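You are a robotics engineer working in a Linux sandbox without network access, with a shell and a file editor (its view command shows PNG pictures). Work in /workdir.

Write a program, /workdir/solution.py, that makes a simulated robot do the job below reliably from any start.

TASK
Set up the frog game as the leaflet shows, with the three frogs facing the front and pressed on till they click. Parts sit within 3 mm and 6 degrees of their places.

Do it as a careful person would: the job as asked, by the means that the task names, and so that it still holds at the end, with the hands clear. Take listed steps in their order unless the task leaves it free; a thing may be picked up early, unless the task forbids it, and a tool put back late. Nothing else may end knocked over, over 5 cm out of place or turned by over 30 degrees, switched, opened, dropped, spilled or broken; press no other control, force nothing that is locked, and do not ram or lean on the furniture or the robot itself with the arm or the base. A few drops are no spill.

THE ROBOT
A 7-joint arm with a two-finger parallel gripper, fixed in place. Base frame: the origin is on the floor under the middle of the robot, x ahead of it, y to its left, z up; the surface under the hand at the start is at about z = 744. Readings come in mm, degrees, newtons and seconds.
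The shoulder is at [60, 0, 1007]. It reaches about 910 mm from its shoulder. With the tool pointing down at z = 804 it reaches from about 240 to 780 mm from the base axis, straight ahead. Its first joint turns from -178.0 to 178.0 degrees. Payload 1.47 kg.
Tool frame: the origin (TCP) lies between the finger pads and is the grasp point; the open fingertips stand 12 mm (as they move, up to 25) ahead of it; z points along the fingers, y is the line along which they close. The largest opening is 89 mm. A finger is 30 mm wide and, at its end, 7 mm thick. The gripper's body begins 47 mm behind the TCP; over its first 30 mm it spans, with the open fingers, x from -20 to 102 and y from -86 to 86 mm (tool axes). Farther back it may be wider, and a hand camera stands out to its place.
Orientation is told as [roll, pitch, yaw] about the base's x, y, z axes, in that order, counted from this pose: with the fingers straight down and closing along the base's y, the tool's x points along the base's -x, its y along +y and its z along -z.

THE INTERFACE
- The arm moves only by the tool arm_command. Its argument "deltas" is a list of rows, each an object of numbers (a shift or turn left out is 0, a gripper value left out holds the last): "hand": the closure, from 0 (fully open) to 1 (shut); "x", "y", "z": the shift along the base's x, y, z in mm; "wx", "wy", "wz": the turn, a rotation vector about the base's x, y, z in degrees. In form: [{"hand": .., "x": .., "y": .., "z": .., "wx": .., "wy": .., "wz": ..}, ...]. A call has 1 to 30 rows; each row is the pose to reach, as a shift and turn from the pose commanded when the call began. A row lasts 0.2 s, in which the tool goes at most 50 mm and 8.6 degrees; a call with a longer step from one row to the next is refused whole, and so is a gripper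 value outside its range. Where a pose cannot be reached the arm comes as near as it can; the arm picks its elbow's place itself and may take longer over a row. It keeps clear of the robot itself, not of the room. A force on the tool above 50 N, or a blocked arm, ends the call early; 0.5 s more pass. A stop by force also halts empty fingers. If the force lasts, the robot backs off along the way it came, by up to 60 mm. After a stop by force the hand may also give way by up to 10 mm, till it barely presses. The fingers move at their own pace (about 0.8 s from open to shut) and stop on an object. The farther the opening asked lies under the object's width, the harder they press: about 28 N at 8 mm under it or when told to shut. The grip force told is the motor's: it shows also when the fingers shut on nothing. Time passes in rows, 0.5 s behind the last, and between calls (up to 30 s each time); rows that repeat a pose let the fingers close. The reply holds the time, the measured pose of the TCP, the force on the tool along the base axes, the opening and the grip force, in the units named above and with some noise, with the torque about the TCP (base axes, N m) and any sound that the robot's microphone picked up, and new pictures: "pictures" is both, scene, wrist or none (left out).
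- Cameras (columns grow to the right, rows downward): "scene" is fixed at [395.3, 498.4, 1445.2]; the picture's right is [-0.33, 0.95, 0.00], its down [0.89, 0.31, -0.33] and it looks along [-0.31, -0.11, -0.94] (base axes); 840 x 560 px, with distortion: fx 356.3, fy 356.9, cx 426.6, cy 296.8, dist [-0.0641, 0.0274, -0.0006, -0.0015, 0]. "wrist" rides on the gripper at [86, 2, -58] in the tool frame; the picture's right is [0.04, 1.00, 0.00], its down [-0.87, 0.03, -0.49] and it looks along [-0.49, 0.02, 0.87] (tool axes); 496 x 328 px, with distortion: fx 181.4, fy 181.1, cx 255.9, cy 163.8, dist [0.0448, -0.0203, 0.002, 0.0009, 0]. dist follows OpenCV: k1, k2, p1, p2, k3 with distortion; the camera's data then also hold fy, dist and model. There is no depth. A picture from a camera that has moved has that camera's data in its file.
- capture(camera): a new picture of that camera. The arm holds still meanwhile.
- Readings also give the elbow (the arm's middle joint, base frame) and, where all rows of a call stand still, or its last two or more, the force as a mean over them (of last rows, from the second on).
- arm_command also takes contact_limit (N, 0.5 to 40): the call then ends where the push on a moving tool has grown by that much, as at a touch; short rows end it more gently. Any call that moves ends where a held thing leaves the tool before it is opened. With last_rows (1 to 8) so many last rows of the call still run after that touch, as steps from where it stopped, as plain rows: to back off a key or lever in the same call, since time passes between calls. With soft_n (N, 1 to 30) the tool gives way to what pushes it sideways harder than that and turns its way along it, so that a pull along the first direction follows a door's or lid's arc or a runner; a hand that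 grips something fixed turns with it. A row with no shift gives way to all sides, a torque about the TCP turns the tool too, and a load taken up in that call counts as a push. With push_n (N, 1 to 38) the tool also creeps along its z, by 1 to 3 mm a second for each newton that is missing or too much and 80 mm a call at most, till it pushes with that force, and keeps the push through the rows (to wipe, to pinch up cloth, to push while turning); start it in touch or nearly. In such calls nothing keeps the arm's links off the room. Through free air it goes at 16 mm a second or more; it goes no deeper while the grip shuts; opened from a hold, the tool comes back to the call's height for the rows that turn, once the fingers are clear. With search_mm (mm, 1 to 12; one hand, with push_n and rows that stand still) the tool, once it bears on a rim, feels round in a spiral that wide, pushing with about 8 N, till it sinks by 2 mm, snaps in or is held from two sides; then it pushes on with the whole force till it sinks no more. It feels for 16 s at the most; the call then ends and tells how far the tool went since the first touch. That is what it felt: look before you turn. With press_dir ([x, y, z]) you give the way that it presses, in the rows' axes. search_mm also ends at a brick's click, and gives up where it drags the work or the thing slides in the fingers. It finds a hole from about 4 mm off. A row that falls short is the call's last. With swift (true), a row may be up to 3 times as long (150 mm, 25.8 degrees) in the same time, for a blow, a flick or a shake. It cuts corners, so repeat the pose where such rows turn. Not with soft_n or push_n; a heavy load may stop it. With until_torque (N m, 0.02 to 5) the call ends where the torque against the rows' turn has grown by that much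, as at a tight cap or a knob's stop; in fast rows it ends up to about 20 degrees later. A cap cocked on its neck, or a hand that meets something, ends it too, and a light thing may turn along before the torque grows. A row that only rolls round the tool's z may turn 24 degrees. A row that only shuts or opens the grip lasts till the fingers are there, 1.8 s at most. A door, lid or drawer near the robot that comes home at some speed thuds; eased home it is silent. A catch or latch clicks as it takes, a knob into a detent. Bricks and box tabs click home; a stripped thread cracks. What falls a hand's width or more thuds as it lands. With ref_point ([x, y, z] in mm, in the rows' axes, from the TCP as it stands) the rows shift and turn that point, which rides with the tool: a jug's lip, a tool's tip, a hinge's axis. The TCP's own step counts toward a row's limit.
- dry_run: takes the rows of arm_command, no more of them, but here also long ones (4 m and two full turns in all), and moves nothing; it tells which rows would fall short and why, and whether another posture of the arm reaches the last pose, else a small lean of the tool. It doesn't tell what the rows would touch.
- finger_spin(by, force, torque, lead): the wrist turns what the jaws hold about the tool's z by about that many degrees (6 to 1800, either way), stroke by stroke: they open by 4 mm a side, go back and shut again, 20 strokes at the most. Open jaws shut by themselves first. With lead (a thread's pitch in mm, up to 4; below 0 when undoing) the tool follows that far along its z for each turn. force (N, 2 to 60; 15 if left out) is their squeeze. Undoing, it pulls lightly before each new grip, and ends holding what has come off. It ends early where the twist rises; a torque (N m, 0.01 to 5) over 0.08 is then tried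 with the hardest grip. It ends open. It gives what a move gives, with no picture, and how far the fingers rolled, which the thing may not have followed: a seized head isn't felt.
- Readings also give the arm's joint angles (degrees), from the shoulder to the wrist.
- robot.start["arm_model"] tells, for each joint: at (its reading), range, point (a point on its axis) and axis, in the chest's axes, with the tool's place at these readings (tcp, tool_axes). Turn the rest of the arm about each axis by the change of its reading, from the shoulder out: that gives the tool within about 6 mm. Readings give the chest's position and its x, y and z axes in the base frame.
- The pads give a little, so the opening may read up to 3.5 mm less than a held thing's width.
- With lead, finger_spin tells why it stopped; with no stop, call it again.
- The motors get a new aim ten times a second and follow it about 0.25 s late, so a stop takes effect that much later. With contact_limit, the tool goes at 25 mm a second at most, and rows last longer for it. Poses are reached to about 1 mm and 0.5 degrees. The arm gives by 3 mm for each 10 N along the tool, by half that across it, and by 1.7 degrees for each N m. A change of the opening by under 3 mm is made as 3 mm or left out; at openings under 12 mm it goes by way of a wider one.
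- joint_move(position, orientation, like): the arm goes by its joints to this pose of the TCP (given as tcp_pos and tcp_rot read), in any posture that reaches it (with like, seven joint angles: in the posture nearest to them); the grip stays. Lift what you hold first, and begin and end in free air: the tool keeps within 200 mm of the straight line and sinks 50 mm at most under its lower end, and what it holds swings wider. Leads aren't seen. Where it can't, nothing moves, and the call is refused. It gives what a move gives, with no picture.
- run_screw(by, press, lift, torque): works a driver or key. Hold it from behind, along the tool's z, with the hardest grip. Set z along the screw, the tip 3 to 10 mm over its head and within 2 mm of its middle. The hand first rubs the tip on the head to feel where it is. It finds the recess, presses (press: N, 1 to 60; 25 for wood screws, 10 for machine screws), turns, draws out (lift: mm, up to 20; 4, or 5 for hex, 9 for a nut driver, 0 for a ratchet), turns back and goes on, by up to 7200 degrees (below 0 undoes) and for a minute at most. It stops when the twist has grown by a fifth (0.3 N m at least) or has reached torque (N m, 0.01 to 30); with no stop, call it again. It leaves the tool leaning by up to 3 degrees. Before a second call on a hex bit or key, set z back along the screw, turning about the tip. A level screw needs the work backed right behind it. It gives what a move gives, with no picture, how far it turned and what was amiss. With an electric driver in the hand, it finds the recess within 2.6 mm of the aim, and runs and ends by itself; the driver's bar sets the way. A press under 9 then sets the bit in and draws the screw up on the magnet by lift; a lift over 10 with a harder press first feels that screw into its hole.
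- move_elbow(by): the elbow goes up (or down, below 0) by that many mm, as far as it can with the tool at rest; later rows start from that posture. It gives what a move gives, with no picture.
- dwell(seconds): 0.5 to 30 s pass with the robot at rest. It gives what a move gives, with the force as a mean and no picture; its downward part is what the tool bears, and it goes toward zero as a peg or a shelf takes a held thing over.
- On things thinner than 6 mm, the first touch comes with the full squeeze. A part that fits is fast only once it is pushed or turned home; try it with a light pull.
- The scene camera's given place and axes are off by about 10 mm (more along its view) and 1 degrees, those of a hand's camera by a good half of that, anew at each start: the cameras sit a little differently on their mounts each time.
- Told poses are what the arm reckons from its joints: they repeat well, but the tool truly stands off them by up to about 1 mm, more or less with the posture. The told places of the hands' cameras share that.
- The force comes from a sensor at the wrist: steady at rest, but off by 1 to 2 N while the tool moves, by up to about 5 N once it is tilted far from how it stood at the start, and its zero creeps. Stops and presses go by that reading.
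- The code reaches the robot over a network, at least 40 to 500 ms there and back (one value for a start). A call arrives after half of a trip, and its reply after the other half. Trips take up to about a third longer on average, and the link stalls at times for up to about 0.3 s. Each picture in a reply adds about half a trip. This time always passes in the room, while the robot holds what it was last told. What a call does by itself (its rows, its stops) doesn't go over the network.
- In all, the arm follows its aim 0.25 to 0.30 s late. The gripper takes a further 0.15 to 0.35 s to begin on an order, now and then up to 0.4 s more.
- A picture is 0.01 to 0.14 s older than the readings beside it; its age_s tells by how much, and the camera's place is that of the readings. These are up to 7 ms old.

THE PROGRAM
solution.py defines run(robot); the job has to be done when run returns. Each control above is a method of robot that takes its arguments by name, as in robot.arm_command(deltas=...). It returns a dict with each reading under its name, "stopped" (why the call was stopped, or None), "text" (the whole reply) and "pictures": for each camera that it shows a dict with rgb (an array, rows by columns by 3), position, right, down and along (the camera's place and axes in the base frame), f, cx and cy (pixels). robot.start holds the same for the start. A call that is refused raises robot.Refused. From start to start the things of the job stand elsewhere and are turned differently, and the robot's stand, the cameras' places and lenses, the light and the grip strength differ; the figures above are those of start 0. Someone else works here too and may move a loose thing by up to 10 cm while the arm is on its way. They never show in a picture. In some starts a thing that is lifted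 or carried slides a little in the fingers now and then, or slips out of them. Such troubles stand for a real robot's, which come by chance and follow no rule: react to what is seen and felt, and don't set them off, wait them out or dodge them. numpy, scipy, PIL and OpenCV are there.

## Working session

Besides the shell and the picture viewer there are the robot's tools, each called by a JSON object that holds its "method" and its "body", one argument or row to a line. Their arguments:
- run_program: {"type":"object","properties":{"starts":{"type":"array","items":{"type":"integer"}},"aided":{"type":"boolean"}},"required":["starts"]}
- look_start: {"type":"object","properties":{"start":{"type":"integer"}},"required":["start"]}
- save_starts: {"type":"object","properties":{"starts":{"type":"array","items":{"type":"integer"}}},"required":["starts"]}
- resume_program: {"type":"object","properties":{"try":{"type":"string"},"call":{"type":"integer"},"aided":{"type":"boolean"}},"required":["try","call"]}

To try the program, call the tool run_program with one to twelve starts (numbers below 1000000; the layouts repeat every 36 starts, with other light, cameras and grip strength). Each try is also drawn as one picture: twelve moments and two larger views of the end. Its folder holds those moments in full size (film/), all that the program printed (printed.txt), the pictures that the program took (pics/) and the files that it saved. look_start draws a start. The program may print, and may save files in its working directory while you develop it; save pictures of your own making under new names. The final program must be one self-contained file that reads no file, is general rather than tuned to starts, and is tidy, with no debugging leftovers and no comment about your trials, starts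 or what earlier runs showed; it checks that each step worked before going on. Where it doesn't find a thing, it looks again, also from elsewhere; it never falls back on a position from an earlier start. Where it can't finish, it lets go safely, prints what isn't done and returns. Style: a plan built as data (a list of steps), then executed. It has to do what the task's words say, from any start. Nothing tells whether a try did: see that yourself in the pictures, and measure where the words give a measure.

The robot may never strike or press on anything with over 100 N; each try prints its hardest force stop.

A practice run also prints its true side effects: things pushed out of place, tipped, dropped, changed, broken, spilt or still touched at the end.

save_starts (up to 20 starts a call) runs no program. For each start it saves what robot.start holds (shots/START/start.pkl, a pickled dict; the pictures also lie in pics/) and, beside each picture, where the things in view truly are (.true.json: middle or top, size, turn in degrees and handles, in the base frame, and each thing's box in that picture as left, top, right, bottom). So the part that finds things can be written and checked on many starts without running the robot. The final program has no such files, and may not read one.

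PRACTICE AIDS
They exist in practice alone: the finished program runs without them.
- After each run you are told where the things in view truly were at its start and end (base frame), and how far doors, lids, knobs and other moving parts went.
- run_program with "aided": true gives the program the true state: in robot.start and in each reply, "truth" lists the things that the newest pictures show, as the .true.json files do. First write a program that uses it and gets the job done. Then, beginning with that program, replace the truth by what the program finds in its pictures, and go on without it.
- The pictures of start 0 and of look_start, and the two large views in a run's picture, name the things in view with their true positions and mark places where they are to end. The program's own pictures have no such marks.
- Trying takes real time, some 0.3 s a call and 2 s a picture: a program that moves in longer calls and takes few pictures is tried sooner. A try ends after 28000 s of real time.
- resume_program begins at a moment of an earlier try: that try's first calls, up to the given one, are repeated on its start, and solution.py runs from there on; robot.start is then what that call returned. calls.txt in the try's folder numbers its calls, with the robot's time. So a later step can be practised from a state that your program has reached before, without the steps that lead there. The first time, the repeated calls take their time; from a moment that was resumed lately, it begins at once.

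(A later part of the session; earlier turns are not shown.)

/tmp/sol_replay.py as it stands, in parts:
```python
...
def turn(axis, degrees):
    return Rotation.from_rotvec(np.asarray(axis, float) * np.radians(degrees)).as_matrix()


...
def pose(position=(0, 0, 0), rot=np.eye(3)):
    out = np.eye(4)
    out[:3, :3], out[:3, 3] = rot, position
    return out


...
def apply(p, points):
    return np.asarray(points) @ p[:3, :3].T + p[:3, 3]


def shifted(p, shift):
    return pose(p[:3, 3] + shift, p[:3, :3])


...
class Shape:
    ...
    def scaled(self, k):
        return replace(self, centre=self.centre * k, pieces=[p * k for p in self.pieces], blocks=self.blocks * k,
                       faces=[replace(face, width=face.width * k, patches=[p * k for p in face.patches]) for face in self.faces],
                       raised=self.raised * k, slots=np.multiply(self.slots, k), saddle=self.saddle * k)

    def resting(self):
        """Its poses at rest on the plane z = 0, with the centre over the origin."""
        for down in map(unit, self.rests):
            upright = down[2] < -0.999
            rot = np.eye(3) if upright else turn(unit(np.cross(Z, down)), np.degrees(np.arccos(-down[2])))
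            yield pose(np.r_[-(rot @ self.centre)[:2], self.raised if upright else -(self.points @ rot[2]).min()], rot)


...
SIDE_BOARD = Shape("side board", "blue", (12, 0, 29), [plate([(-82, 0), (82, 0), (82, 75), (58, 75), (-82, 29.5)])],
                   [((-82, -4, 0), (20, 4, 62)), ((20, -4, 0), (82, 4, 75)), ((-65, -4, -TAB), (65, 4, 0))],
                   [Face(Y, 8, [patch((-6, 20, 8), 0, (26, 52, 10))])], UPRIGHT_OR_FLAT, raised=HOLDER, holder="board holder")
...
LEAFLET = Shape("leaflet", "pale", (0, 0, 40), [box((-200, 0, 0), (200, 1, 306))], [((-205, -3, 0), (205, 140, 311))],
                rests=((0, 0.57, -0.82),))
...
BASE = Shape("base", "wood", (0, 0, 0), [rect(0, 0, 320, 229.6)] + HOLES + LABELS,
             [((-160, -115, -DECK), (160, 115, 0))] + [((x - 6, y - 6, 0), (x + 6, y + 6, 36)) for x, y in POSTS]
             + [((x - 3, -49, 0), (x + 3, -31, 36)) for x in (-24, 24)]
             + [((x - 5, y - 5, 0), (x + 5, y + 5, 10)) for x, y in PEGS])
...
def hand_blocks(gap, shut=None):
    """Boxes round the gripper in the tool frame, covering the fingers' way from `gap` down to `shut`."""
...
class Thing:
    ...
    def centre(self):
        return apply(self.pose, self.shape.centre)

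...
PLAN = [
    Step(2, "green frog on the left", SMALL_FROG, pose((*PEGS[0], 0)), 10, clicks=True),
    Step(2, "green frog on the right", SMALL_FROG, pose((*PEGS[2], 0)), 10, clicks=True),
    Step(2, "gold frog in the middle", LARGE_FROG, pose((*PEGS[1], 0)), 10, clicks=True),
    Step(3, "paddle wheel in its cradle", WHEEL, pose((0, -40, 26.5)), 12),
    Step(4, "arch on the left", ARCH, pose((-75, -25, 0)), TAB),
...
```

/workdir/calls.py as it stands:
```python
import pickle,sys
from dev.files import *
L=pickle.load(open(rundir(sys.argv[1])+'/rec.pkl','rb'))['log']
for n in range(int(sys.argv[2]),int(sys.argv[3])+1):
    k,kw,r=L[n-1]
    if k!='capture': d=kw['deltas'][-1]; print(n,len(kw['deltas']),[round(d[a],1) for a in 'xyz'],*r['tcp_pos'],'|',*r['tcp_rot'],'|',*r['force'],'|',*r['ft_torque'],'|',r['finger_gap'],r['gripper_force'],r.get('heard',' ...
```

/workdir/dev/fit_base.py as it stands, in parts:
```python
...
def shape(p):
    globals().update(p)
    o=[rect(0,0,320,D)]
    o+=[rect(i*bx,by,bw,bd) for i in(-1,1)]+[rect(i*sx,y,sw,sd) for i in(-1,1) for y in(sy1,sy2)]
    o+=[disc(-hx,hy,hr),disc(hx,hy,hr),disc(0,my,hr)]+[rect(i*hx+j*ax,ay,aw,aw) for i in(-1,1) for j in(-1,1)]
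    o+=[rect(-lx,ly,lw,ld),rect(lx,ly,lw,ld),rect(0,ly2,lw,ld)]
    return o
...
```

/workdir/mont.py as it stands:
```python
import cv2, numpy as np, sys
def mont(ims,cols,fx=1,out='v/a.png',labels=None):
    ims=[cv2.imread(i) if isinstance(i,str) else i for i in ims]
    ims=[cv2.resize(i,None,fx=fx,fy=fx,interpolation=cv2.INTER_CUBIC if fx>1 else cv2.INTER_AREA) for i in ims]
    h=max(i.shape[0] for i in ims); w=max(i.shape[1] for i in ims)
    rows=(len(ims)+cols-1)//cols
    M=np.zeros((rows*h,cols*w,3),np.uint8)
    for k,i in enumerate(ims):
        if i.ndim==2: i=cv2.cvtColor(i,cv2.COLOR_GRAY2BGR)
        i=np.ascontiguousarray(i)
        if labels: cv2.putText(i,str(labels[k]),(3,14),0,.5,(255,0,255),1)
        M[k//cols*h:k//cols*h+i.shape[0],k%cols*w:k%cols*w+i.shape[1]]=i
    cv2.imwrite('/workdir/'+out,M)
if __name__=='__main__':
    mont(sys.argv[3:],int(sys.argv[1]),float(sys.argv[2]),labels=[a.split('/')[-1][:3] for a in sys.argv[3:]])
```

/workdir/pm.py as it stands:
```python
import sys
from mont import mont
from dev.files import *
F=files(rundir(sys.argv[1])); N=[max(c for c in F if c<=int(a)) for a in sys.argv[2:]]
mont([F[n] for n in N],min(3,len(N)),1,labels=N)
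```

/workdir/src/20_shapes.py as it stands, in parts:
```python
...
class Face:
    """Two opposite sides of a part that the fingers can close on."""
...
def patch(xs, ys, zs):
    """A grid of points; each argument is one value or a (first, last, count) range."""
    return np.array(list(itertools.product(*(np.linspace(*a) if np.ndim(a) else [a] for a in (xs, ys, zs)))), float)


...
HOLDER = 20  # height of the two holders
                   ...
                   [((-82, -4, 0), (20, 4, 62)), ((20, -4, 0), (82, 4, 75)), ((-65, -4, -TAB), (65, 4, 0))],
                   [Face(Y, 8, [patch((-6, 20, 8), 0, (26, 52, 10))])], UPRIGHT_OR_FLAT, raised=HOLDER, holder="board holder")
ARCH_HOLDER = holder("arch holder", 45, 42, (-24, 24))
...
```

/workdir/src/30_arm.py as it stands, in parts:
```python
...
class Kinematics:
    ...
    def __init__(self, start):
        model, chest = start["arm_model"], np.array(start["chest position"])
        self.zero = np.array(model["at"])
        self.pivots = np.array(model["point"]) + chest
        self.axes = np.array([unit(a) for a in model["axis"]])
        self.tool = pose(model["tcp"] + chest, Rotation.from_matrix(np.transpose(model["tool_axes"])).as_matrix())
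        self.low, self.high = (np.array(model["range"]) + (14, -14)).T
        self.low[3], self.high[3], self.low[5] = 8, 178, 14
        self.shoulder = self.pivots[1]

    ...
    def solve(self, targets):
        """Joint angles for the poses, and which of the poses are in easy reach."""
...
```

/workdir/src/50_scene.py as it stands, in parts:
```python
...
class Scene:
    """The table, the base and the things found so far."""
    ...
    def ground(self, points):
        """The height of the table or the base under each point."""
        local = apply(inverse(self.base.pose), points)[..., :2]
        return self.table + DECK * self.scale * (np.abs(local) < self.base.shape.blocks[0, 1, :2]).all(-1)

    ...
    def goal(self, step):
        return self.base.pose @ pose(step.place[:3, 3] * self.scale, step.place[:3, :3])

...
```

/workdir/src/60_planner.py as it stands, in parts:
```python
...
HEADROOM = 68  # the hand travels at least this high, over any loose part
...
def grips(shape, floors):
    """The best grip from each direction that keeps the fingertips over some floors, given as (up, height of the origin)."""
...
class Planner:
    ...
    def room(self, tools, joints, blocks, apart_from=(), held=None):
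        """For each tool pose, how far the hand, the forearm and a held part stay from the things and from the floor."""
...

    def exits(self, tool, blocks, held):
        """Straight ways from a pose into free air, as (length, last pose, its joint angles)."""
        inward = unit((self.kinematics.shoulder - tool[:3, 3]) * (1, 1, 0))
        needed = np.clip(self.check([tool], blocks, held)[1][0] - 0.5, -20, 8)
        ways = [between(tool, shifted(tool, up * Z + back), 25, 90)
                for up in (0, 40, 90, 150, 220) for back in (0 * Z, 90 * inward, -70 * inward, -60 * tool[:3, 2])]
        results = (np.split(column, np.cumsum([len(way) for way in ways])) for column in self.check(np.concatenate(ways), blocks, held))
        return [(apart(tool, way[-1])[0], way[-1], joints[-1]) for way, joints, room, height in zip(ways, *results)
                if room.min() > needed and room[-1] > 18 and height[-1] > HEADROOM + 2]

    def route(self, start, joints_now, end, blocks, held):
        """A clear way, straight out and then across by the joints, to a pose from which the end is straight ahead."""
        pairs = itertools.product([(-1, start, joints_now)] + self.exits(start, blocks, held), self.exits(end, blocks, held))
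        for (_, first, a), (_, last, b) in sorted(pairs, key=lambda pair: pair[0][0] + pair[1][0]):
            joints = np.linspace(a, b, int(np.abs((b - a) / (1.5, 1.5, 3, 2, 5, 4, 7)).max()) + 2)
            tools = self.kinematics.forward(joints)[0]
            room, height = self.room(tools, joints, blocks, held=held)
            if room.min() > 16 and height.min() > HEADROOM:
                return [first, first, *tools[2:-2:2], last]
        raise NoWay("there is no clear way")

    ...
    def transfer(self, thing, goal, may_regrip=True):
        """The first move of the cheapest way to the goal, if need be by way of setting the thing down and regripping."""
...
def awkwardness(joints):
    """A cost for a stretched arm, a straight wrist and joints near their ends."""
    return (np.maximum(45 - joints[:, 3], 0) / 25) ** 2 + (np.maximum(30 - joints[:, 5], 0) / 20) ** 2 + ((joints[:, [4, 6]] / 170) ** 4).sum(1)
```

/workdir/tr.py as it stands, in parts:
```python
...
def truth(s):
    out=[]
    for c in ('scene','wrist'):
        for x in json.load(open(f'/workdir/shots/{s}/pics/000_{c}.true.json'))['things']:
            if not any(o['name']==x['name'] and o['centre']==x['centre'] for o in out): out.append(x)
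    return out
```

View /workdir/runs/017_start138/film.png

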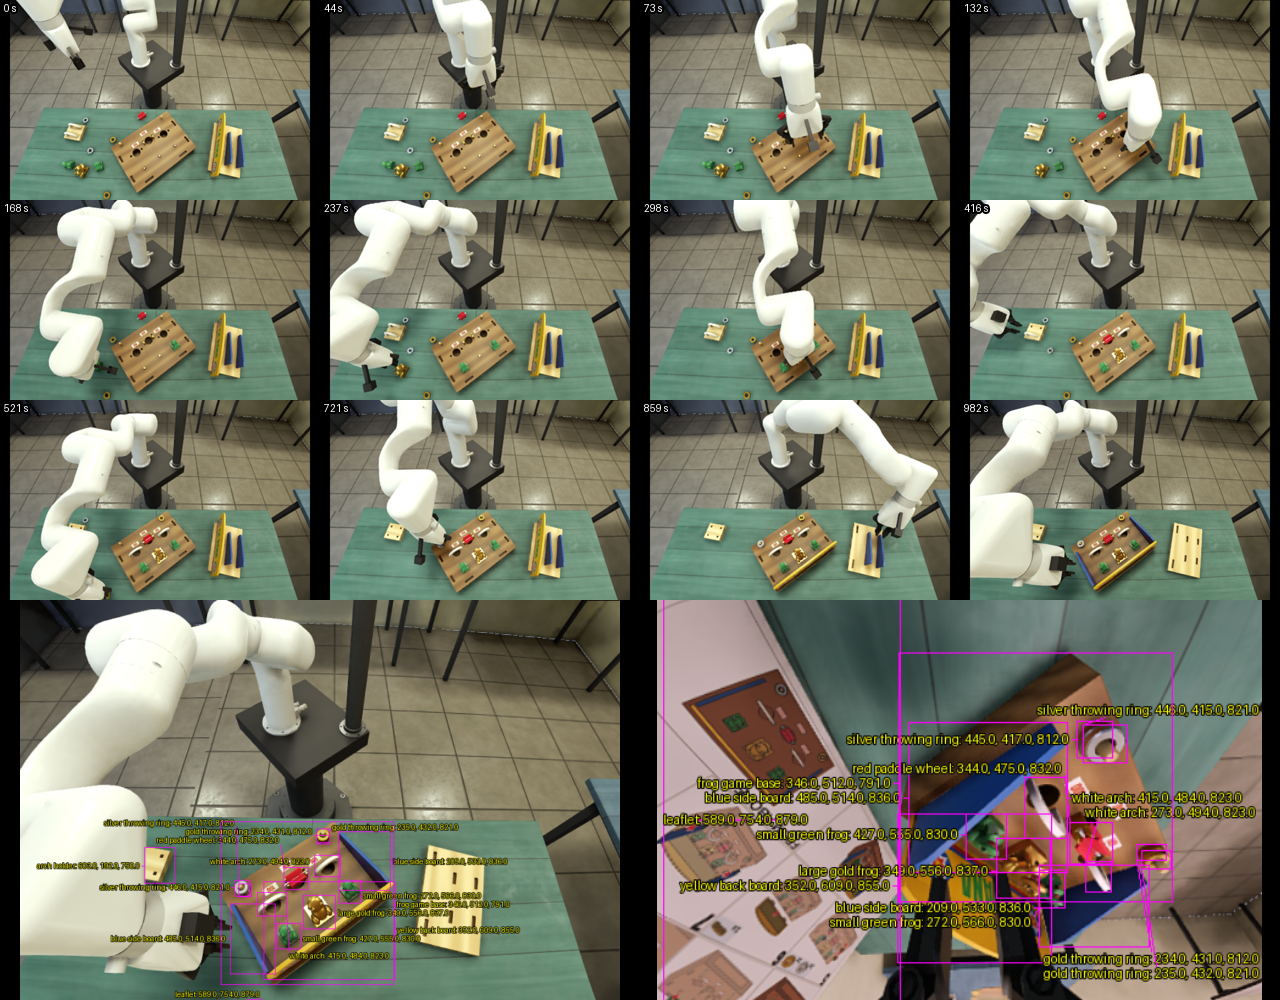

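```bash
cd /workdir && cat > lg.py <<'E'
import sys,re,glob,numpy as np
def nums(s): return [float(x) for x in re.findall(r'-?\d+\.?\d*',s)]
def odd(l):
    t=l.split('] ',1)[-1].strip()
    e=re.search(r'<err \[(.*?)\] top(\S+) y(\S+)',l)
    bad=bool(e) and (np.linalg.norm(nums(e[1]))>2 or (abs(float(e[2]))>3 and 'track_base' not in l) or abs(float(e[3]))>2.5)
    if t.startswith(('refit/','fit/')):
        q=float(re.search(r'\] (\d\.\d\d)',t)[1]); return bad or q<.4
    if t.startswith('huntS'): return False
    if t.startswith('hunt'): return True
    if t.startswith('pick cost'): return 'final False' in t or nums(t)[0]>6
    if t.startswith('held gap'): return False
    if t.startswith('let go'): v=nums(t); return max(map(abs,v[:3]))>3 or max(map(abs,v[6:]))>4.5
    if t.startswith('3.5 row') and 'touch' in t: return False
    if t.startswith('SEARCH row 3: it sank'): return False
    if t.startswith('snap'): return nums(t)[-1]>33
    if t.startswith(('base base','POSTURE')): return False
    if t.startswith('STOCK'): return 'missing []' not in t
    return True
for a in sys.argv[1:]:
  r,_,s=a.partition('/')
  for f in sorted(glob.glob('runs/%s_start%s/dev.txt'%(r,s or '*'))):
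    print('#####',f.split('/')[1]); head=None; last=None
    for l in open(f):
        l=re.sub(r' +',' ',l.rstrip())
        if '] ==' in l: head=l if l.split('==')[1]!=last else None; continue
        if '] END' in l: l=l[:30]
        if odd(l):
            if head: print(head); last=head.split('==')[1]; head=None
            print(l[:135])
E
python3 lg.py 017/110 017/122 017/113; python3 calls.py 017/138 338 367
```

```text
##### 017_start110
[72] == green frog on the right
[76] pick cost 11.7 lean 31>60 axis y final False width 36.3 gap 50.3
[123] == gold frog in the middle
[147] hunt gold frog [310. 449. 819.] yaw-50 up 0.49 <err [-0.8 -0.8] top-0.9 y0.6 t0/0> | gold frog [280. 423. 819.] yaw-61 up[-0. -0.
[158] == paddle wheel in its cradle
[164] pick cost 8.0 lean 30>30 axis y final True width 25.6 gap 32.6
[361] == side board on the right
[365] TROUBLE the fingers can't get at the side board
[370] TROUBLE the fingers can't get at the side board
[375] TROUBLE the fingers can't get at the side board
[380] TROUBLE the fingers can't get at the side board
[385] TROUBLE the fingers can't get at the side board
[385] ABORT
[385] END real 1011s cpu 63s {
##### 017_start122
[103] == gold frog in the middle
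[108] hunt gold frog [552. 378. 759.] yaw128 up 0.64 <err [ 0.1 -0.1] top-0.1 y0.2 t1/0>
[117] HOLD True [-0.2 -2.7 0.8 -0.8 -0.1 -0. ] <err [ 0. -0.7] top0.8 y-0.3 t1/1>
[127] hunt gold frog [299. 473. 827.] yaw-45 up 0.13
[140] == paddle wheel in its cradle
[145] pick cost 7.5 lean 30>30 axis y final True width 26.8 gap 33.8
[166] refit/follow_up paddle wheel [ 0.4 -0.4 -0. 0. 0. -0.2] 0.38 <err [ 0. -0.6] top-1.4 y-0.4 t0/8>
[166] hunt paddle wheel [238. 413. 820.] yaw135 up 0.26 | paddle wheel [287. 348. 820.] yaw119 up 0.00
[205] == lower gold ring on the left post
[228] hunt gold ring [124. 457. 811.] yaw-7 up 0.30 <err [-0.1 0. ] top-0.4 y0.0 t0/0>
[250] == lower silver ring on the right post
[262] TROUBLE the fingers did not get hold of the silver ring
[267] refit/follow_up silver ring [-0. -0. -0. -0. 0. 0.] 0.00 <err [-65.5 39.1] top-0.4 y0.0 t0/0>
[267] hunt silver ring [497. 478. 743.] yaw-2 up 0.75 <err [0.3 0.7] top-0.1 y0.0 t0/0> | silver ring [293. 147. 744.] yaw-2 up 0.44 <e
[329] == side board on the left
[349] SEARCH [-0.1, 0.3, -1.5] F [1.2, -1.2, 6.8]
[349] let go: off [ 2.1 -0.3 -1.6 0.3 -0.6 0.3] F [ 1.2 -1.2 6.8]
[355] == side board on the right
[359] TROUBLE the fingers can't get at the side board
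[364] TROUBLE the fingers can't get at the side board
[369] TROUBLE the fingers can't get at the side board
[374] TROUBLE the fingers can't get at the side board
[374] ABORT
[374] END real 974s cpu 57s {'
##### 017_start113
[8] 7 OOR F [0.1, 0.3, 0.0]
[8] Traceback (most recent call last):
 File "solution.py", line 1506, in run
 try: _run(_R)
 ~~~~^^^^
 File "solution.py", line 1391, in run
 game.get_bearings()
 ~~~~~~~~~~~~~~~~~^^
 File "solution.py", line 1496, in <lambda>
 orig=getattr(cls,name); setattr(cls,name,lambda s,*a,**k:f(functools.partial(orig,s),s,*a,**k))
 ~^^^^^^^^^^^^^^^^^^^^^^^^^^^^^^^^^^^^
 File "<string>", line 5, in _
 File "solution.py", line 1160, in get_bearings
 self.go(tool @ pose(-distance * GAZE))
 ~~~~~~~^^^^^^^^^^^^^^^^^^^^^^^^^^^^^^^
 File "solution.py", line 1496, in <lambda>
 orig=getattr(cls,name); setattr(cls,name,lambda s,*a,**k:f(functools.partial(orig,s),s,*a,**k))
 ~^^^^^^^^^^^^^^^^^^^^^^^^^^^^^^^^^^^^
 File "<string>", line 62, in _
 File "solution.py", line 1129, in go
 self.arm.move([target], contact_limit=7)
 ~~~~~~~~~~~~~^^^^^^^^^^^^^^^^^^^^^^^^^^^
 File "solution.py", line 438, in move
 raise Trouble(f"the hand was held up ({stop or 'by a force'})")
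<run_path>.Trouble: the hand was held up (out of reach)

[8] END real 16s cpu 1s {'arm_
338 3 [-0.2, -0.0, -45.0] 114.9 686.7 849.0 | 0.1 -0.4 -145.4 | -0.6 -0.4 0.2 | 0.09 -0.07 -0.01 | 21.1 0.0 
339 1 [0.0, 0.0, 0.0] 115.1 686.8 849.3 | 0.1 -0.4 -145.4 | -0.5 -0.2 0.6 | 0.07 -0.07 -0.01 | 7.7 27.6 
340 2 [0.0, 0.0, 39.0] 115.0 687.1 887.9 | 0.1 -0.4 -145.4 | -0.4 -0.6 -0.9 | 0.12 -0.04 -0.01 | 7.7 28.4 
341 11 [237.0, -77.8, 52.3] 352.4 609.2 941.0 | 0.0 -0.1 176.4 | -0.6 -0.1 -0.8 | 0.04 -0.07 0.0 | 7.7 27.7 
343 2 [-0.2, 1.2, -23.0] 352.8 610.1 917.8 | 0.0 0.5 176.5 | -0.5 -0.3 -0.5 | 0.08 -0.05 -0.01 | 7.7 27.6 
344 2 [-0.6, 0.4, -0.0] 351.4 610.6 917.4 | 0.0 0.5 176.5 | -0.4 -0.4 -0.5 | 0.09 -0.04 -0.02 | 7.7 28.0 
345 2 [0.8, -0.1, 0.4] 351.8 610.5 917.1 | 0.8 0.6 176.0 | -0.8 -0.8 -1.3 | 0.08 -0.08 0.02 | 7.7 28.0 
346 2 [0.4, -0.0, 0.7] 352.3 610.0 918.0 | 0.4 0.5 176.0 | -1.6 -2.7 -1.2 | -0.19 -0.1 -0.01 | 7.7 28.2 
347 11 [-0.1, 0.5, -23.2] 352.7 609.9 914.8 | 0.4 0.4 176.0 | -1.0 -1.3 -0.9 | -0.1 0.05 -0.07 | 7.7 28.1 
348 3 [0.0, 0.0, 0.0] 351.6 612.7 907.9 | 1.0 0.9 176.3 | -8.4 -8.7 8.8 | -0.82 -0.1 -0.11 | 7.9 28.2 
349 2 [0.0, 0.0, 24.9] 355.5 614.8 927.3 | -0.3 0.7 176.3 | -0.4 -0.2 -0.4 | 0.05 -0.04 0.0 | 7.7 28.4 
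350 2 [-3.9, -2.1, 5.5] 352.7 612.6 933.1 | 0.9 0.5 176.3 | -0.4 0.2 -1.1 | 0.0 -0.04 0.0 | 7.7 28.0 
351 6 [0.6, -2.2, 10.0] 352.4 610.1 943.2 | 0.1 0.4 176.3 | -0.3 0.1 -1.1 | 0.02 -0.03 -0.01 | 7.7 27.7 
353 2 [-1.1, -0.3, -22.0] 351.4 610.3 921.5 | 0.2 2.2 176.3 | -0.7 -0.2 -1.0 | 0.06 -0.09 0.0 | 7.7 28.0 
354 2 [-0.2, -0.1, -0.7] 351.3 610.2 920.8 | 0.2 2.1 176.3 | -1.0 0.0 -0.6 | 0.07 -0.05 -0.01 | 7.7 27.8 
355 11 [0.0, 0.0, -23.0] 351.3 610.2 919.5 | 0.3 1.9 176.1 | -0.7 -0.5 -0.2 | 0.0 0.03 0.04 | 7.7 27.6 
356 3 [0.0, 0.0, 0.0] 351.1 608.9 907.1 | -0.2 2.6 173.8 | -1.1 -2.8 6.8 | -0.16 0.0 0.88 | 8.9 27.8 
357 2 [0.0, 0.0, 28.7] 350.5 608.8 931.1 | 0.1 2.4 172.2 | -0.8 -0.4 -1.2 | 0.08 -0.09 0.0 | 7.7 28.4 
358 2 [0.6, 0.1, 4.7] 351.1 609.5 934.5 | -0.2 2.6 173.7 | -0.6 0.1 -0.8 | 0.01 -0.06 0.01 | 7.7 27.7 
359 4 [0.1, 1.3, 10.0] 351.3 610.0 944.8 | 0.0 2.4 176.4 | -0.4 0.0 -0.9 | 0.01 -0.03 -0.01 | 7.7 27.8 
361 2 [0.0, 0.0, -25.0] 351.2 610.1 919.6 | -0.1 2.4 176.4 | -0.4 0.0 -0.7 | -0.01 -0.03 -0.01 | 7.7 27.6 
362 2 [-0.0, 0.1, 1.2] 351.1 609.9 921.4 | 0.4 2.1 175.9 | -0.4 -0.2 -0.6 | 0.07 -0.03 -0.01 | 7.7 28.0 
363 2 [0.1, 0.3, -0.6] 351.6 610.6 920.3 | 0.0 2.4 176.4 | -0.4 -0.2 -0.6 | 0.06 -0.04 -0.01 | 7.7 27.8 
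364 2 [-0.4, -0.4, 0.5] 350.8 609.9 921.2 | 0.0 2.4 176.4 | -0.2 -0.1 -0.4 | 0.04 -0.01 -0.01 | 7.7 27.9 
365 11 [0.4, 0.3, -23.4] 350.8 609.4 916.9 | 0.2 2.4 176.2 | -0.6 -0.8 -0.9 | 0.0 -0.02 -0.06 | 7.7 27.7 
366 3 [0.0, 0.0, 0.0] 350.8 613.6 906.1 | 1.4 2.8 173.9 | -4.5 -7.6 8.5 | -0.72 -0.16 0.89 | 9.1 27.9 
367 1 [0.0, 0.0, 0.0] 350.6 612.8 906.1 | 1.8 2.9 175.2 | -0.7 0.0 0.2 | 0.03 -0.09 0.0 | 22.1 0.0 
```

```bash
cd /workdir && cat tr.py; python3 - <<'E'
from tr import truth
import numpy as np
for s in range(36):
    T=truth(s)
    T=list(T.values()) if isinstance(T,dict) else T
    g=lambda k:[t for t in T if k in t['name']]
    b=g('back board'); sb=g('side board'); h=g('board holder')
    if b and sb:
        d=np.array(sb[0]['centre'])[:2]-np.array(b[0]['centre'])[:2]; y=np.radians(b[0]['yaw'])
        print(s,round(d@[-np.sin(y),np.cos(y)]),[round((t['yaw']-b[0]['yaw'])%360) for t in sb],end=' | ')
E
```

```text
import json, numpy as np
def truth(s):
    out=[]
    for c in ('scene','wrist'):
        for x in json.load(open(f'/workdir/shots/{s}/pics/000_{c}.true.json'))['things']:
            if not any(o['name']==x['name'] and o['centre']==x['centre'] for o in out): out.append(x)
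    return out
0 -56 [180, 180] | 1 -54 [180, 180] | 2 -53 [180, 180] | 3 -56 [180, 180] | 4 -55 [180, 180] | 5 -55 [179, 180] | 6 -54 [180, 180] | 7 -58 [180, 180] | 8 -58 [180, 180] | 9 -57 [180, 180] | 10 -58 [180, 180] | 11 -55 [180, 180] | 12 -57 [180, 180] | 13 -56 [180, 180] | 14 -57 [180, 180] | 15 -56 [180, 180] | 16 -55 [180, 180] | 17 -57 [180, 180] | 18 -56 [180, 180] | 19 -55 [180, 180] | 20 -55 [180, 180] | 21 -58 [180, 180] | 22 -56 [180, 180] | 23 -56 [180, 180] | 24 -58 [180, 180] | 25 -54 [180, 180] | 26 -55 [180, 180] | 27 -58 [180, 180] | 28 -114 [180] | 29 -55 [180, 180] | 30 -55 [180, 180] | 31 -58 [180, 180] | 32 -56 [180, 180] | 33 -55 [180, 180] | 34 -58 [180, 180] | 35 -57 [180, 180] | 
```

```bash
cd /workdir
cat > dev/t_why.py <<'E'
from dev.lib import *
R=Rec(sys.argv[1]); e=R.of('transfer',int(sys.argv[2]))[0]; sc,_=R.at(e); P=R.P; t=sc.things[e['i']]; goal=e['goal']
lying=(t.pose[2,:3],t.pose[2,3]-sc.ground(t.centre))
G=[g for g in grips(t.shape,[lying,(Z,t.shape.raised)]) if g.gap<g.width+8]
for g in G:
    out=[]
    for place in (t.pose,goal):
        tool=place@g.pose; ways=np.array([shifted(tool,s) for s in (0,-22*tool[:3,2],-45*tool[:3,2],20*Z,45*Z)])
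        q,ok=P.kinematics.solve(ways); room,h=P.room(ways,q,hand_blocks(g.gap,g.width-2),[t])
        out.append('%s q%s room%.0f h%.0f'%(''.join(map(str,ok*1)),q[0,[3,4,5,6]].round(),room.min(),h.min()))
    print(g.pose[:3,2].round(1),g.pose[0,0].round(1),*out,sep=' | ')
E
python3 -m dev.t_why 017/110 365; python3 -m dev.t_why 017/122 359; python3 - <<'E'
import pickle
L=pickle.load(open('/workdir/runs/017_start113/rec.pkl','rb'))['log']
for k,kw,r in L[-3:]:
    if k!='capture': print(len(kw['deltas']),r['tcp_pos'],r['tcp_rot'],r['joint angles'],kw['deltas'][-1],r['text'][:300])
E
```

```text
[ 0.9  0.  -0.5] | -0.5 | 11111 q[ 104. -103.   43.  -41.] room-43 h-25 | 00000 q[ 154. -166.   34.   -7.] room-41 h21
[ 0.9  0.  -0.5] | 0.5 | 11111 q[ 104. -103.   43.  139.] room15 h34 | 00000 q[ 154. -166.   34.  173.] room-4 h80
[ 0.7  0.  -0.7] | -0.7 | 11111 q[101. -81.  31. -65.] room-14 h4 | 00000 q[ 143. -158.   10.  -18.] room-13 h50
[ 0.7  0.  -0.7] | 0.7 | 11111 q[101. -81.  31. 115.] room16 h34 | 00000 q[ 143. -158.   10.  162.] room5 h80
[ 0.5  0.  -0.9] | -0.9 | 11111 q[ 98. -47.  28. -98.] room15 h33 | 00000 q[ 150.  -66.    5. -116.] room-2 h80
[ 0.5  0.  -0.9] | 0.9 | 11111 q[ 98. -47.  28.  82.] room15 h33 | 00000 q[150. -66.   5.  64.] room12 h80
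[ 0.3  0.  -1. ] | -1.0 | 11111 q[  89.  -16.   39. -126.] room17 h35 | 00000 q[ 145.   -5.   20. -168.] room17 h82
[ 0.3  0.  -1. ] | 1.0 | 11111 q[ 89. -16.  39.  54.] room17 h35 | 11111 q[145.  -5.  20.  12.] room1 h82
[-0.  0. -1.] | -1.0 | 11111 q[  72.   -0.   59. -140.] room23 h41 | 00000 q[ 130.    0.   43. -173.] room17 h88
[-0.  0. -1.] | 1.0 | 11111 q[72. -0. 59. 40.] room23 h41 | 11111 q[130.   0.  43.   7.] room-8 h88
[-0.3  0.  -1. ] | -1.0 | 10010 q[  35.    9.   88. -145.] room17 h35 | 00000 q[ 114.    2.   63. -175.] room7 h82
[-0.3  0.  -1. ] | 1.0 | 10010 q[35.  9. 88. 35.] room17 h35 | 11111 q[114.   2.  63.   5.] room-14 h82
[-0.5  0.  -0.9] | -0.9 | 00000 q[  40.   15.   98. -148.] room18 h36 | 00000 q[  98.    3.   83. -176.] room-8 h83
[-0.5  0.  -0.9] | 0.9 | 00000 q[40. 15. 98. 32.] room18 h36 | 11111 q[98.  3. 83.  4.] room-14 h83
[-0.7  0.  -0.7] | -0.7 | 00000 q[  40.   19.  109. -150.] room28 h46 | 00000 q[  74.    3.  106. -176.] room-13 h92
[-0.7  0.  -0.7] | 0.7 | 00000 q[ 40.  19. 109.  30.] room8 h16 | 11111 q[ 74.   3. 106.   4.] room-13 h62
[ 0.9  0.  -0.5] | -0.5 | 11111 q[ 73. -91.  39. -61.] room-42 h-23 | 00000 q[ 151. -171.   31.   -5.] room-42 h26
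[ 0.9  0.  -0.5] | 0.5 | 11111 q[ 73. -91.  39. 119.] room17 h36 | 00000 q[ 151. -171.   31.  175.] room-3 h85
[ 0.7  0.  -0.7] | -0.7 | 11111 q[ 70. -62.  34. -88.] room-14 h6 | 00000 q[ 139. -164.    7.  -14.] room-13 h54
[ 0.7  0.  -0.7] | 0.7 | 11111 q[ 70. -62.  34.  92.] room17 h36 | 00000 q[ 139. -164.    7.  166.] room6 h85
[ 0.5  0.  -0.9] | -0.9 | 11111 q[  60.  -31.   41. -116.] room17 h37 | 00000 q[ 150.  -40.    5. -142.] room-1 h85
[ 0.5  0.  -0.9] | 0.9 | 11111 q[ 60. -31.  41.  64.] room17 h37 | 00000 q[150. -40.   5.  38.] room13 h85
[ 0.3  0.  -1. ] | -1.0 | 00100 q[  40.  -11.   60. -134.] room19 h38 | 00000 q[ 141.   -3.   22. -173.] room19 h87
[ 0.3  0.  -1. ] | 1.0 | 00100 q[ 40. -11.  60.  46.] room19 h38 | 11111 q[141.  -3.  22.   7.] room2 h87
[-0.  0. -1.] | -1.0 | 00000 q[  40.    0.   73. -141.] room23 h43 | 00000 q[ 126.   -0.   45. -176.] room20 h91
[-0.  0. -1.] | 1.0 | 00000 q[40.  0. 73. 39.] room23 h43 | 11111 q[126.  -0.  45.   4.] room-11 h91
[-0.3  0.  -1. ] | -1.0 | 00000 q[  40.    8.   85. -145.] room19 h38 | 00000 q[ 109.    1.   66. -177.] room6 h87
[-0.3  0.  -1. ] | 1.0 | 00000 q[40.  8. 85. 35.] room19 h38 | 11111 q[109.   1.  66.   3.] room-18 h87
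[-0.5  0.  -0.9] | -0.9 | 00000 q[  40.   13.   96. -148.] room20 h40 | 00000 q[  92.    2.   87. -177.] room-11 h88
[-0.5  0.  -0.9] | 0.9 | 00000 q[40. 13. 96. 32.] room20 h40 | 11111 q[92.  2. 87.  3.] room-17 h88
[-0.7  0.  -0.7] | -0.7 | 00000 q[  40.   16.  105. -150.] room30 h49 | 00000 q[  63.    2.  112. -177.] room-15 h98
[-0.7  0.  -0.7] | 0.7 | 00000 q[ 40.  16. 105.  30.] room9 h19 | 11111 q[ 63.   2. 112.   3.] room-15 h68
19 [441.9, 352.8, 940.4] [0.0, 30.0, 7.0] [22.5, 35.1, 19.5, 74.6, 5.3, 97.2, -146.3] {'x': 4.4243, 'y': -33.3045, 'z': 2.533, 'wx': 10.8554, 'wy': 18.5238, 'wz': 73.7372} t: 18.0
tcp_pos: [441.9, 352.8, 940.4]
tcp_rot: [0.0, 30.0, 7.0]
force: [0.1, 0.1, -0.1]
ft_torque: [-0.03, 0.01, 0.02]
finger_gap: 89.0
gripper_force: 0.1
joint angles: [22.5, 35.1, 19.5, 74.6, 5.3, 97.2, -146.3]
elbow: [246.1, 95.8, 1218.2]
joints allow a turn about the tool's z of: [340.0, -30.0]
4 [492.4, 400.1, 939.4] [0.0, 29.9, 6.9] [32.7, 65.9, 18.3, 20.3, 1.0, 119.5, -142.6] {'x': 66.0905, 'y': 61.0905, 'z': 0.0, 'wx': 0.0, 'wy': 0.0, 'wz': 0.0} t: 21.7
tcp_pos: [492.4, 400.1, 939.4]
tcp_rot: [0.0, 29.9, 6.9]
force: [0.1, 0.3, 0.0]
ft_torque: [-0.04, 0.01, 0.03]
finger_gap: 89.0
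gripper_force: 0.0
joint angles: [32.7, 65.9, 18.3, 20.3, 1.0, 119.5, -142.6]
elbow: [293.0, 169.0, 1081.1]
out of reach, approached as far as the arm can: row 3 (r
```

```bash
cd /workdir && cat dev/t_plan.py; python3 - <<'E'
from tr import truth
import pickle
S=pickle.load(open('shots/0/start.pkl','rb')); print(S['arm_model']['range'])
for t in truth(2):
    if any(k in t['name'] for k in ('base','leaflet','side','holder')) or t.get('tilt'): print({k:v for k,v in t.items() if k not in('box','handles')})
print([len(truth(s)) for s in range(36)])
E
```

```text
from dev.lib import *
import os
if not os.path.exists('dev/scenes.pkl'):
    out={}
    for n,L,vs,base,s in calibrated():
        sc=Scene(base,s,vs); sc.things.append(sc.find_leaflet(vs))
        for H,C in ((BOARD_HOLDER,SIDE_BOARD),(ARCH_HOLDER,ARCH)): sc.things.append(sc.find_holder(H.scaled(s),C.scaled(s),vs)[0])
        for st in sorted(PLAN,key=lambda s:-s.shape.radius): sc.things.append(sc.hunt(st.shape.scaled(s),vs)[0][0])
        out[n]=(sc,{k:v for k,v in L['start'].items() if k!='pictures'})
    pickle.dump(out,open('dev/scenes.pkl','wb'))
for n,(sc,start) in pickle.load(open('dev/scenes.pkl','rb')).items():
    if sys.argv[1:] and str(n) not in sys.argv: continue
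    SH={st.shape.name:st.shape for st in PLAN}
    for t in sc.things:
        if t.shape.name in SH: t.shape=SH[t.shape.name].scaled(sc.scale)
    P=Planner(start); P.scene=sc; P.floor=sc.table; done=[]; t0=time.time(); print(n,end=' ')
    for st in PLAN[:int(os.environ.get('N',13))]:
        goal=sc.base.pose@pose(st.place[:3,3]*sc.scale,st.place[:3,:3]); print(''.join(w[0] for w in st.shape.name.split()),end=':')
        for k in range(4):
            th,tr=min([(t,P.transfer(t,goal)) for t in sc.things if t.shape.name==st.shape.name and t not in done],key=lambda p:p[1].cost)
            if np.isinf(tr.cost): print('**FAIL',end=''); th.pose=goal; break
            ln=lambda T:round(np.degrees(np.arccos(min(1,-(T@tr.grip.pose)[2,2]))))
            print('%.1f'%tr.cost+('(%d>%d)'%(ln(tr.source),ln(tr.destination)) if ln(tr.source)+ln(tr.destination)>4 else '')+('n' if tr.grip.gap-tr.grip.width<10 else ''),end='' if tr.final else '+'); th.pose=tr.destination
            if tr.final: break
        done.append(th); print(end=' ')
    print('%.0fs'%(time.time()-t0),flush=True)
[[-175.0, 175.0], [-116.0, 118.0], [-175.0, 175.0], [-3.0, 181.0], [-175.0, 175.0], [-95.0, 178.0], [-175.0, 175.0]]
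{'name': 'blue side board', 'centre': [92.0, 660.0, 781.0], 'size': [152.0, 7.0, 83.0], 'yaw': 47.0, 'tilt': 0, 'foot_top_z': [739.0, 822.0]}
{'name': 'blue side board', 'centre': [52.0, 697.0, 781.0], 'size': [152.0, 7.0, 83.0], 'yaw': 47.0, 'tilt': 0, 'foot_top_z': [739.0, 822.0]}
{'name': 'small green frog', 'centre': [603.0, -13.0, 750.0], 'size': [32.0, 39.0, 45.0], 'yaw': 12.0, 'tilt': 90, 'foot_top_z': [734.0, 766.0]}
{'name': 'arch holder', 'centre': [407.0, 116.0, 743.0], 'size': [84.0, 78.0, 19.0], 'yaw': -27.0, 'tilt': 0, 'foot_top_z': [734.0, 752.0]}
[15, 14, 14, 14, 15, 16, 14, 14, 15, 16, 15, 14, 15, 15, 15, 15, 15, 15, 13, 16, 15, 15, 15, 15, 14, 15, 15, 14, 14, 14, 15, 14, 14, 14, 16, 16]
```

```bash
cd /workdir && python3 - <<'E'
from dev.ed import sub
sub('src/30_arm.py',
("        self.low[3], self.high[3], self.low[5] = 8, 178, 14\n","        self.low[3], self.high[3], self.low[5], self.low[6], self.high[6] = 8, 178, 14, -180, 180\n"))
sub('src/60_planner.py',
("""    def exits(self, tool, blocks, held):
        \"\"\"Straight ways from a pose into free air, as (length, last pose, its joint angles).\"\"\"
""","""    def exits(self, tool, posture, blocks, held):
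        \"\"\"Straight ways from a pose into free air, as (length, last pose, its joint angles).\"\"\"
"""),
("if room.min() > needed and room[-1] > 18 and height[-1] > HEADROOM + 2]","if room.min() > needed and room[-1] > 18 and height[-1] > HEADROOM + 2 and np.abs(joints - posture)[:, 6].max() < 180]"),
("""        pairs = itertools.product([(-1, start, joints_now)] + self.exits(start, blocks, held), self.exits(end, blocks, held))
""","""        (joints_then,), (reached,) = self.kinematics.solve([end])
        pairs = itertools.product([(-1, start, joints_now)] + self.exits(start, joints_now, blocks, held),
                                  self.exits(end, joints_then, blocks, held) if reached else ())
"""),
("""    return (np.maximum(45 - joints[:, 3], 0) / 25) ** 2 + (np.maximum(30 - joints[:, 5], 0) / 20) ** 2 + ((joints[:, [4, 6]] / 170) ** 4).sum(1)""",
"""    return (np.maximum(45 - joints[:, 3], 0) / 25) ** 2 + (np.maximum(30 - joints[:, 5], 0) / 20) ** 2 + ((joints[:, [4, 6]] / 158) ** 8).sum(1)"""))
E
cat > dev/t_boards.py <<'E'
from dev.lib import *
from tr import truth
for n in range(36):
    T=truth(n); g=lambda k:[t for t in T if k in t['name']]
    if not g('game base') or len(g('side board'))<2: print(n,'?',[round(np.hypot(t['centre'][0]-60,t['centre'][1])) for t in g('side board')]); continue
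    b=g('game base')[0]; s=b['size'][0]/320; sc=Scene.__new__(Scene); sc.scale=s; sc.table=b['foot_top_z'][0]
    sc.base=Thing(BASE.scaled(s),pose((*b['centre'][:2],sc.table+70*s),turn(Z,b['yaw']))); sc.things=[sc.base]; sc.placed={}
    sc.things+=[Thing(st.shape.scaled(s),sc.goal(st)) for st in PLAN[:11]]
    for l in g('leaflet'):
        L=LEAFLET.scaled(l['size'][0]/400); p=pose((0,0,sc.table),turn(Z,l['yaw']))@next(L.resting()); c=apply(p,L.points).mean(0); sc.things.append(Thing(L,shifted(p,np.r_[l['centre'][:2]-c[:2],0])))
    SB=[Thing(SIDE_BOARD.scaled(s),pose((*t['centre'][:2],sc.table+20*s),turn(Z,t['yaw']))) for t in g('side board')]; sc.things+=SB
    P=Planner(pickle.load(open(f'shots/{n}/start.pkl','rb'))); P.scene=sc; P.floor=sc.table
    print(n,[round(np.hypot(t.centre[0]-60,t.centre[1])) for t in SB],np.array([[P.transfer(t,sc.goal(st),False).cost for st in PLAN[11:]] for t in SB]).round().ravel(),end=' | ',flush=True)
E
python3 -m dev.t_boards
```

```text
0 [706, 755] [ 2.  3.  5. inf] | 1 ? [651, 689]
2 ? [661, 697]
3 ? [629, 667]
4 [646, 695] [2. 4. 2. 4.] | 5 [648, 698] [3. 4. 3. 4.] | 6 ? [601, 635]
7 ? [755, 799]
8 [649, 687] [3. 4. 3. 4.] | 9 [614, 654] [3. 4. 3. 4.] | 10 [666, 711] [3. 3. 3. 3.] | 11 [779, 815] [ 5. inf inf inf] | 12 [478, 517] [3. 4. 3. 3.] | 13 [644, 670] [4. 4. 4. 4.] | 14 [749, 783] [ 4.  4.  5. inf] | 15 [684, 734] [2. 4. 4. 5.] | 16 [593, 615] [5. 3. 5. 3.] | 17 [694, 720] [4. 3. 4. 3.] | 18 ? [613, 638]
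19 [697, 722] [4. 5. 4. 5.] | 20 [668, 721] [3. 4. 4. 5.] | 21 [627, 643] [4. 4. 3. 4.] | 22 [599, 635] [3. 4. 3. 4.] | 23 [750, 791] [ 4.  4.  5. inf] | 24 ? [719, 767]
25 [585, 620] [2. 3. 2. 3.] | 26 [630, 673] [3. 5. 3. 5.] | 27 ? [641, 678]
28 ? [783]
29 [610, 650] [3. 5. 3. 5.] | 30 [740, 785] [ 5.  4. inf  5.] | 31 ? [730, 774]
32 ? [600, 650]
33 ? [619, 670]
34 [653, 700] [3. 3. 3. 3.] | 35 [688, 730] [3. 4. 4. 4.] | 
```

```bash
cd /workdir && python3 - <<'E'
from dev.ed import sub
sub('src/20_shapes.py',
("""                   [Face(Y, 8, [patch((-6, 20, 8), 0, (26, 52, 10))])], UPRIGHT_OR_FLAT, raised=HOLDER, holder="board holder")""",
"""                   [Face(Y, 8, [patch((-6, 20, 8), 0, (26, 52, 10)) + (x, 0, x / 3)], abs(x) / 20) for x in (0, -22, -44, 30)],
                   UPRIGHT_OR_FLAT, raised=HOLDER, holder="board holder")"""))
E
python3 -m dev.t_boards | tr '|' '\n' | awk '{gsub(/[\[\],]/," "); if ($3>735 && $2!="?") print}'
```

```text
0  706  755   2. 3. 5. 6.  
 11  779  815    5.  6. 10. inf  
 14  749  783   4. 4. 5. 6.  
 23  750  791    4.  4.  5. inf  
 30  740  785    5.  4. inf  5.  
```

```bash
cd /workdir && python3 - <<'E'
import pickle
for s in (138,110,122):
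    L=pickle.load(open(f'/workdir/runs/017_start{s}/rec.pkl','rb'))['log']; last=None
    for n,(k,kw,r) in enumerate(L):
        for t in r.get('truth',[]) if k=='capture' else []:
            if 'wheel' in t['name'] and (t['tilt'],t['centre'])!=last: last=(t['tilt'],t['centre']); print(s,n+1,last,end='; ')
    print()
E
python3 calls.py 017/122 156 163;  python3 pm.py 017/122 155 164 166
```

```text
138 3 (0, [288.0, 336.0, 754.0]); 138 155 (0, [344.0, 474.0, 875.0]); 138 161 (0, [344.0, 475.0, 832.0]); 138 352 (1, [344.0, 475.0, 832.0]); 
110 2 (0, [415.0, 489.0, 747.0]); 110 176 (0, [247.0, 398.0, 866.0]); 110 184 (10, [247.0, 398.0, 823.0]); 110 186 (9, [247.0, 398.0, 823.0]); 
122 3 (0, [192.0, 283.0, 752.0]); 122 155 (0, [237.0, 414.0, 874.0]); 122 163 (11, [237.0, 415.0, 831.0]); 122 166 (8, [237.0, 415.0, 831.0]); 122 184 (9, [237.0, 415.0, 831.0]); 
156 2 [0.0, 0.0, -25.0] 232.8 418.5 866.9 | 0.2 -30.3 -46.4 | 0.2 -0.5 0.2 | 0.1 0.04 0.01 | 27.2 27.5 
157 2 [0.0, -0.4, -0.1] 232.9 418.2 866.9 | 0.0 -29.6 -46.3 | 0.1 -0.5 -0.1 | 0.09 0.03 0.02 | 27.2 28.1 
158 2 [-0.1, -0.1, -0.1] 232.7 418.4 866.6 | 0.2 -30.3 -46.3 | 0.2 -0.5 -0.1 | 0.09 0.03 0.02 | 27.2 27.7 
159 2 [0.1, -0.3, 0.2] 233.3 417.2 866.6 | -0.3 -30.1 -46.1 | 0.3 -0.6 0.2 | 0.11 0.06 0.01 | 27.2 27.6 
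160 10 [-0.5, 0.9, -20.8] 233.1 418.5 849.0 | -0.3 -30.1 -46.1 | 0.2 -0.6 1.0 | 0.07 0.06 -0.01 | 27.2 27.6 
161 1 [0.0, 0.0, 0.0] 233.1 418.5 849.0 | -0.3 -30.1 -46.1 | 0.2 -0.5 0.5 | 0.1 0.05 0.01 | 33.6 0.0 
162 5 [-15.5, 16.4, 38.9] 217.4 434.8 888.2 | -0.3 -30.0 -46.1 | -0.1 -0.5 0.2 | 0.08 -0.02 0.03 | 33.6 0.1 
```

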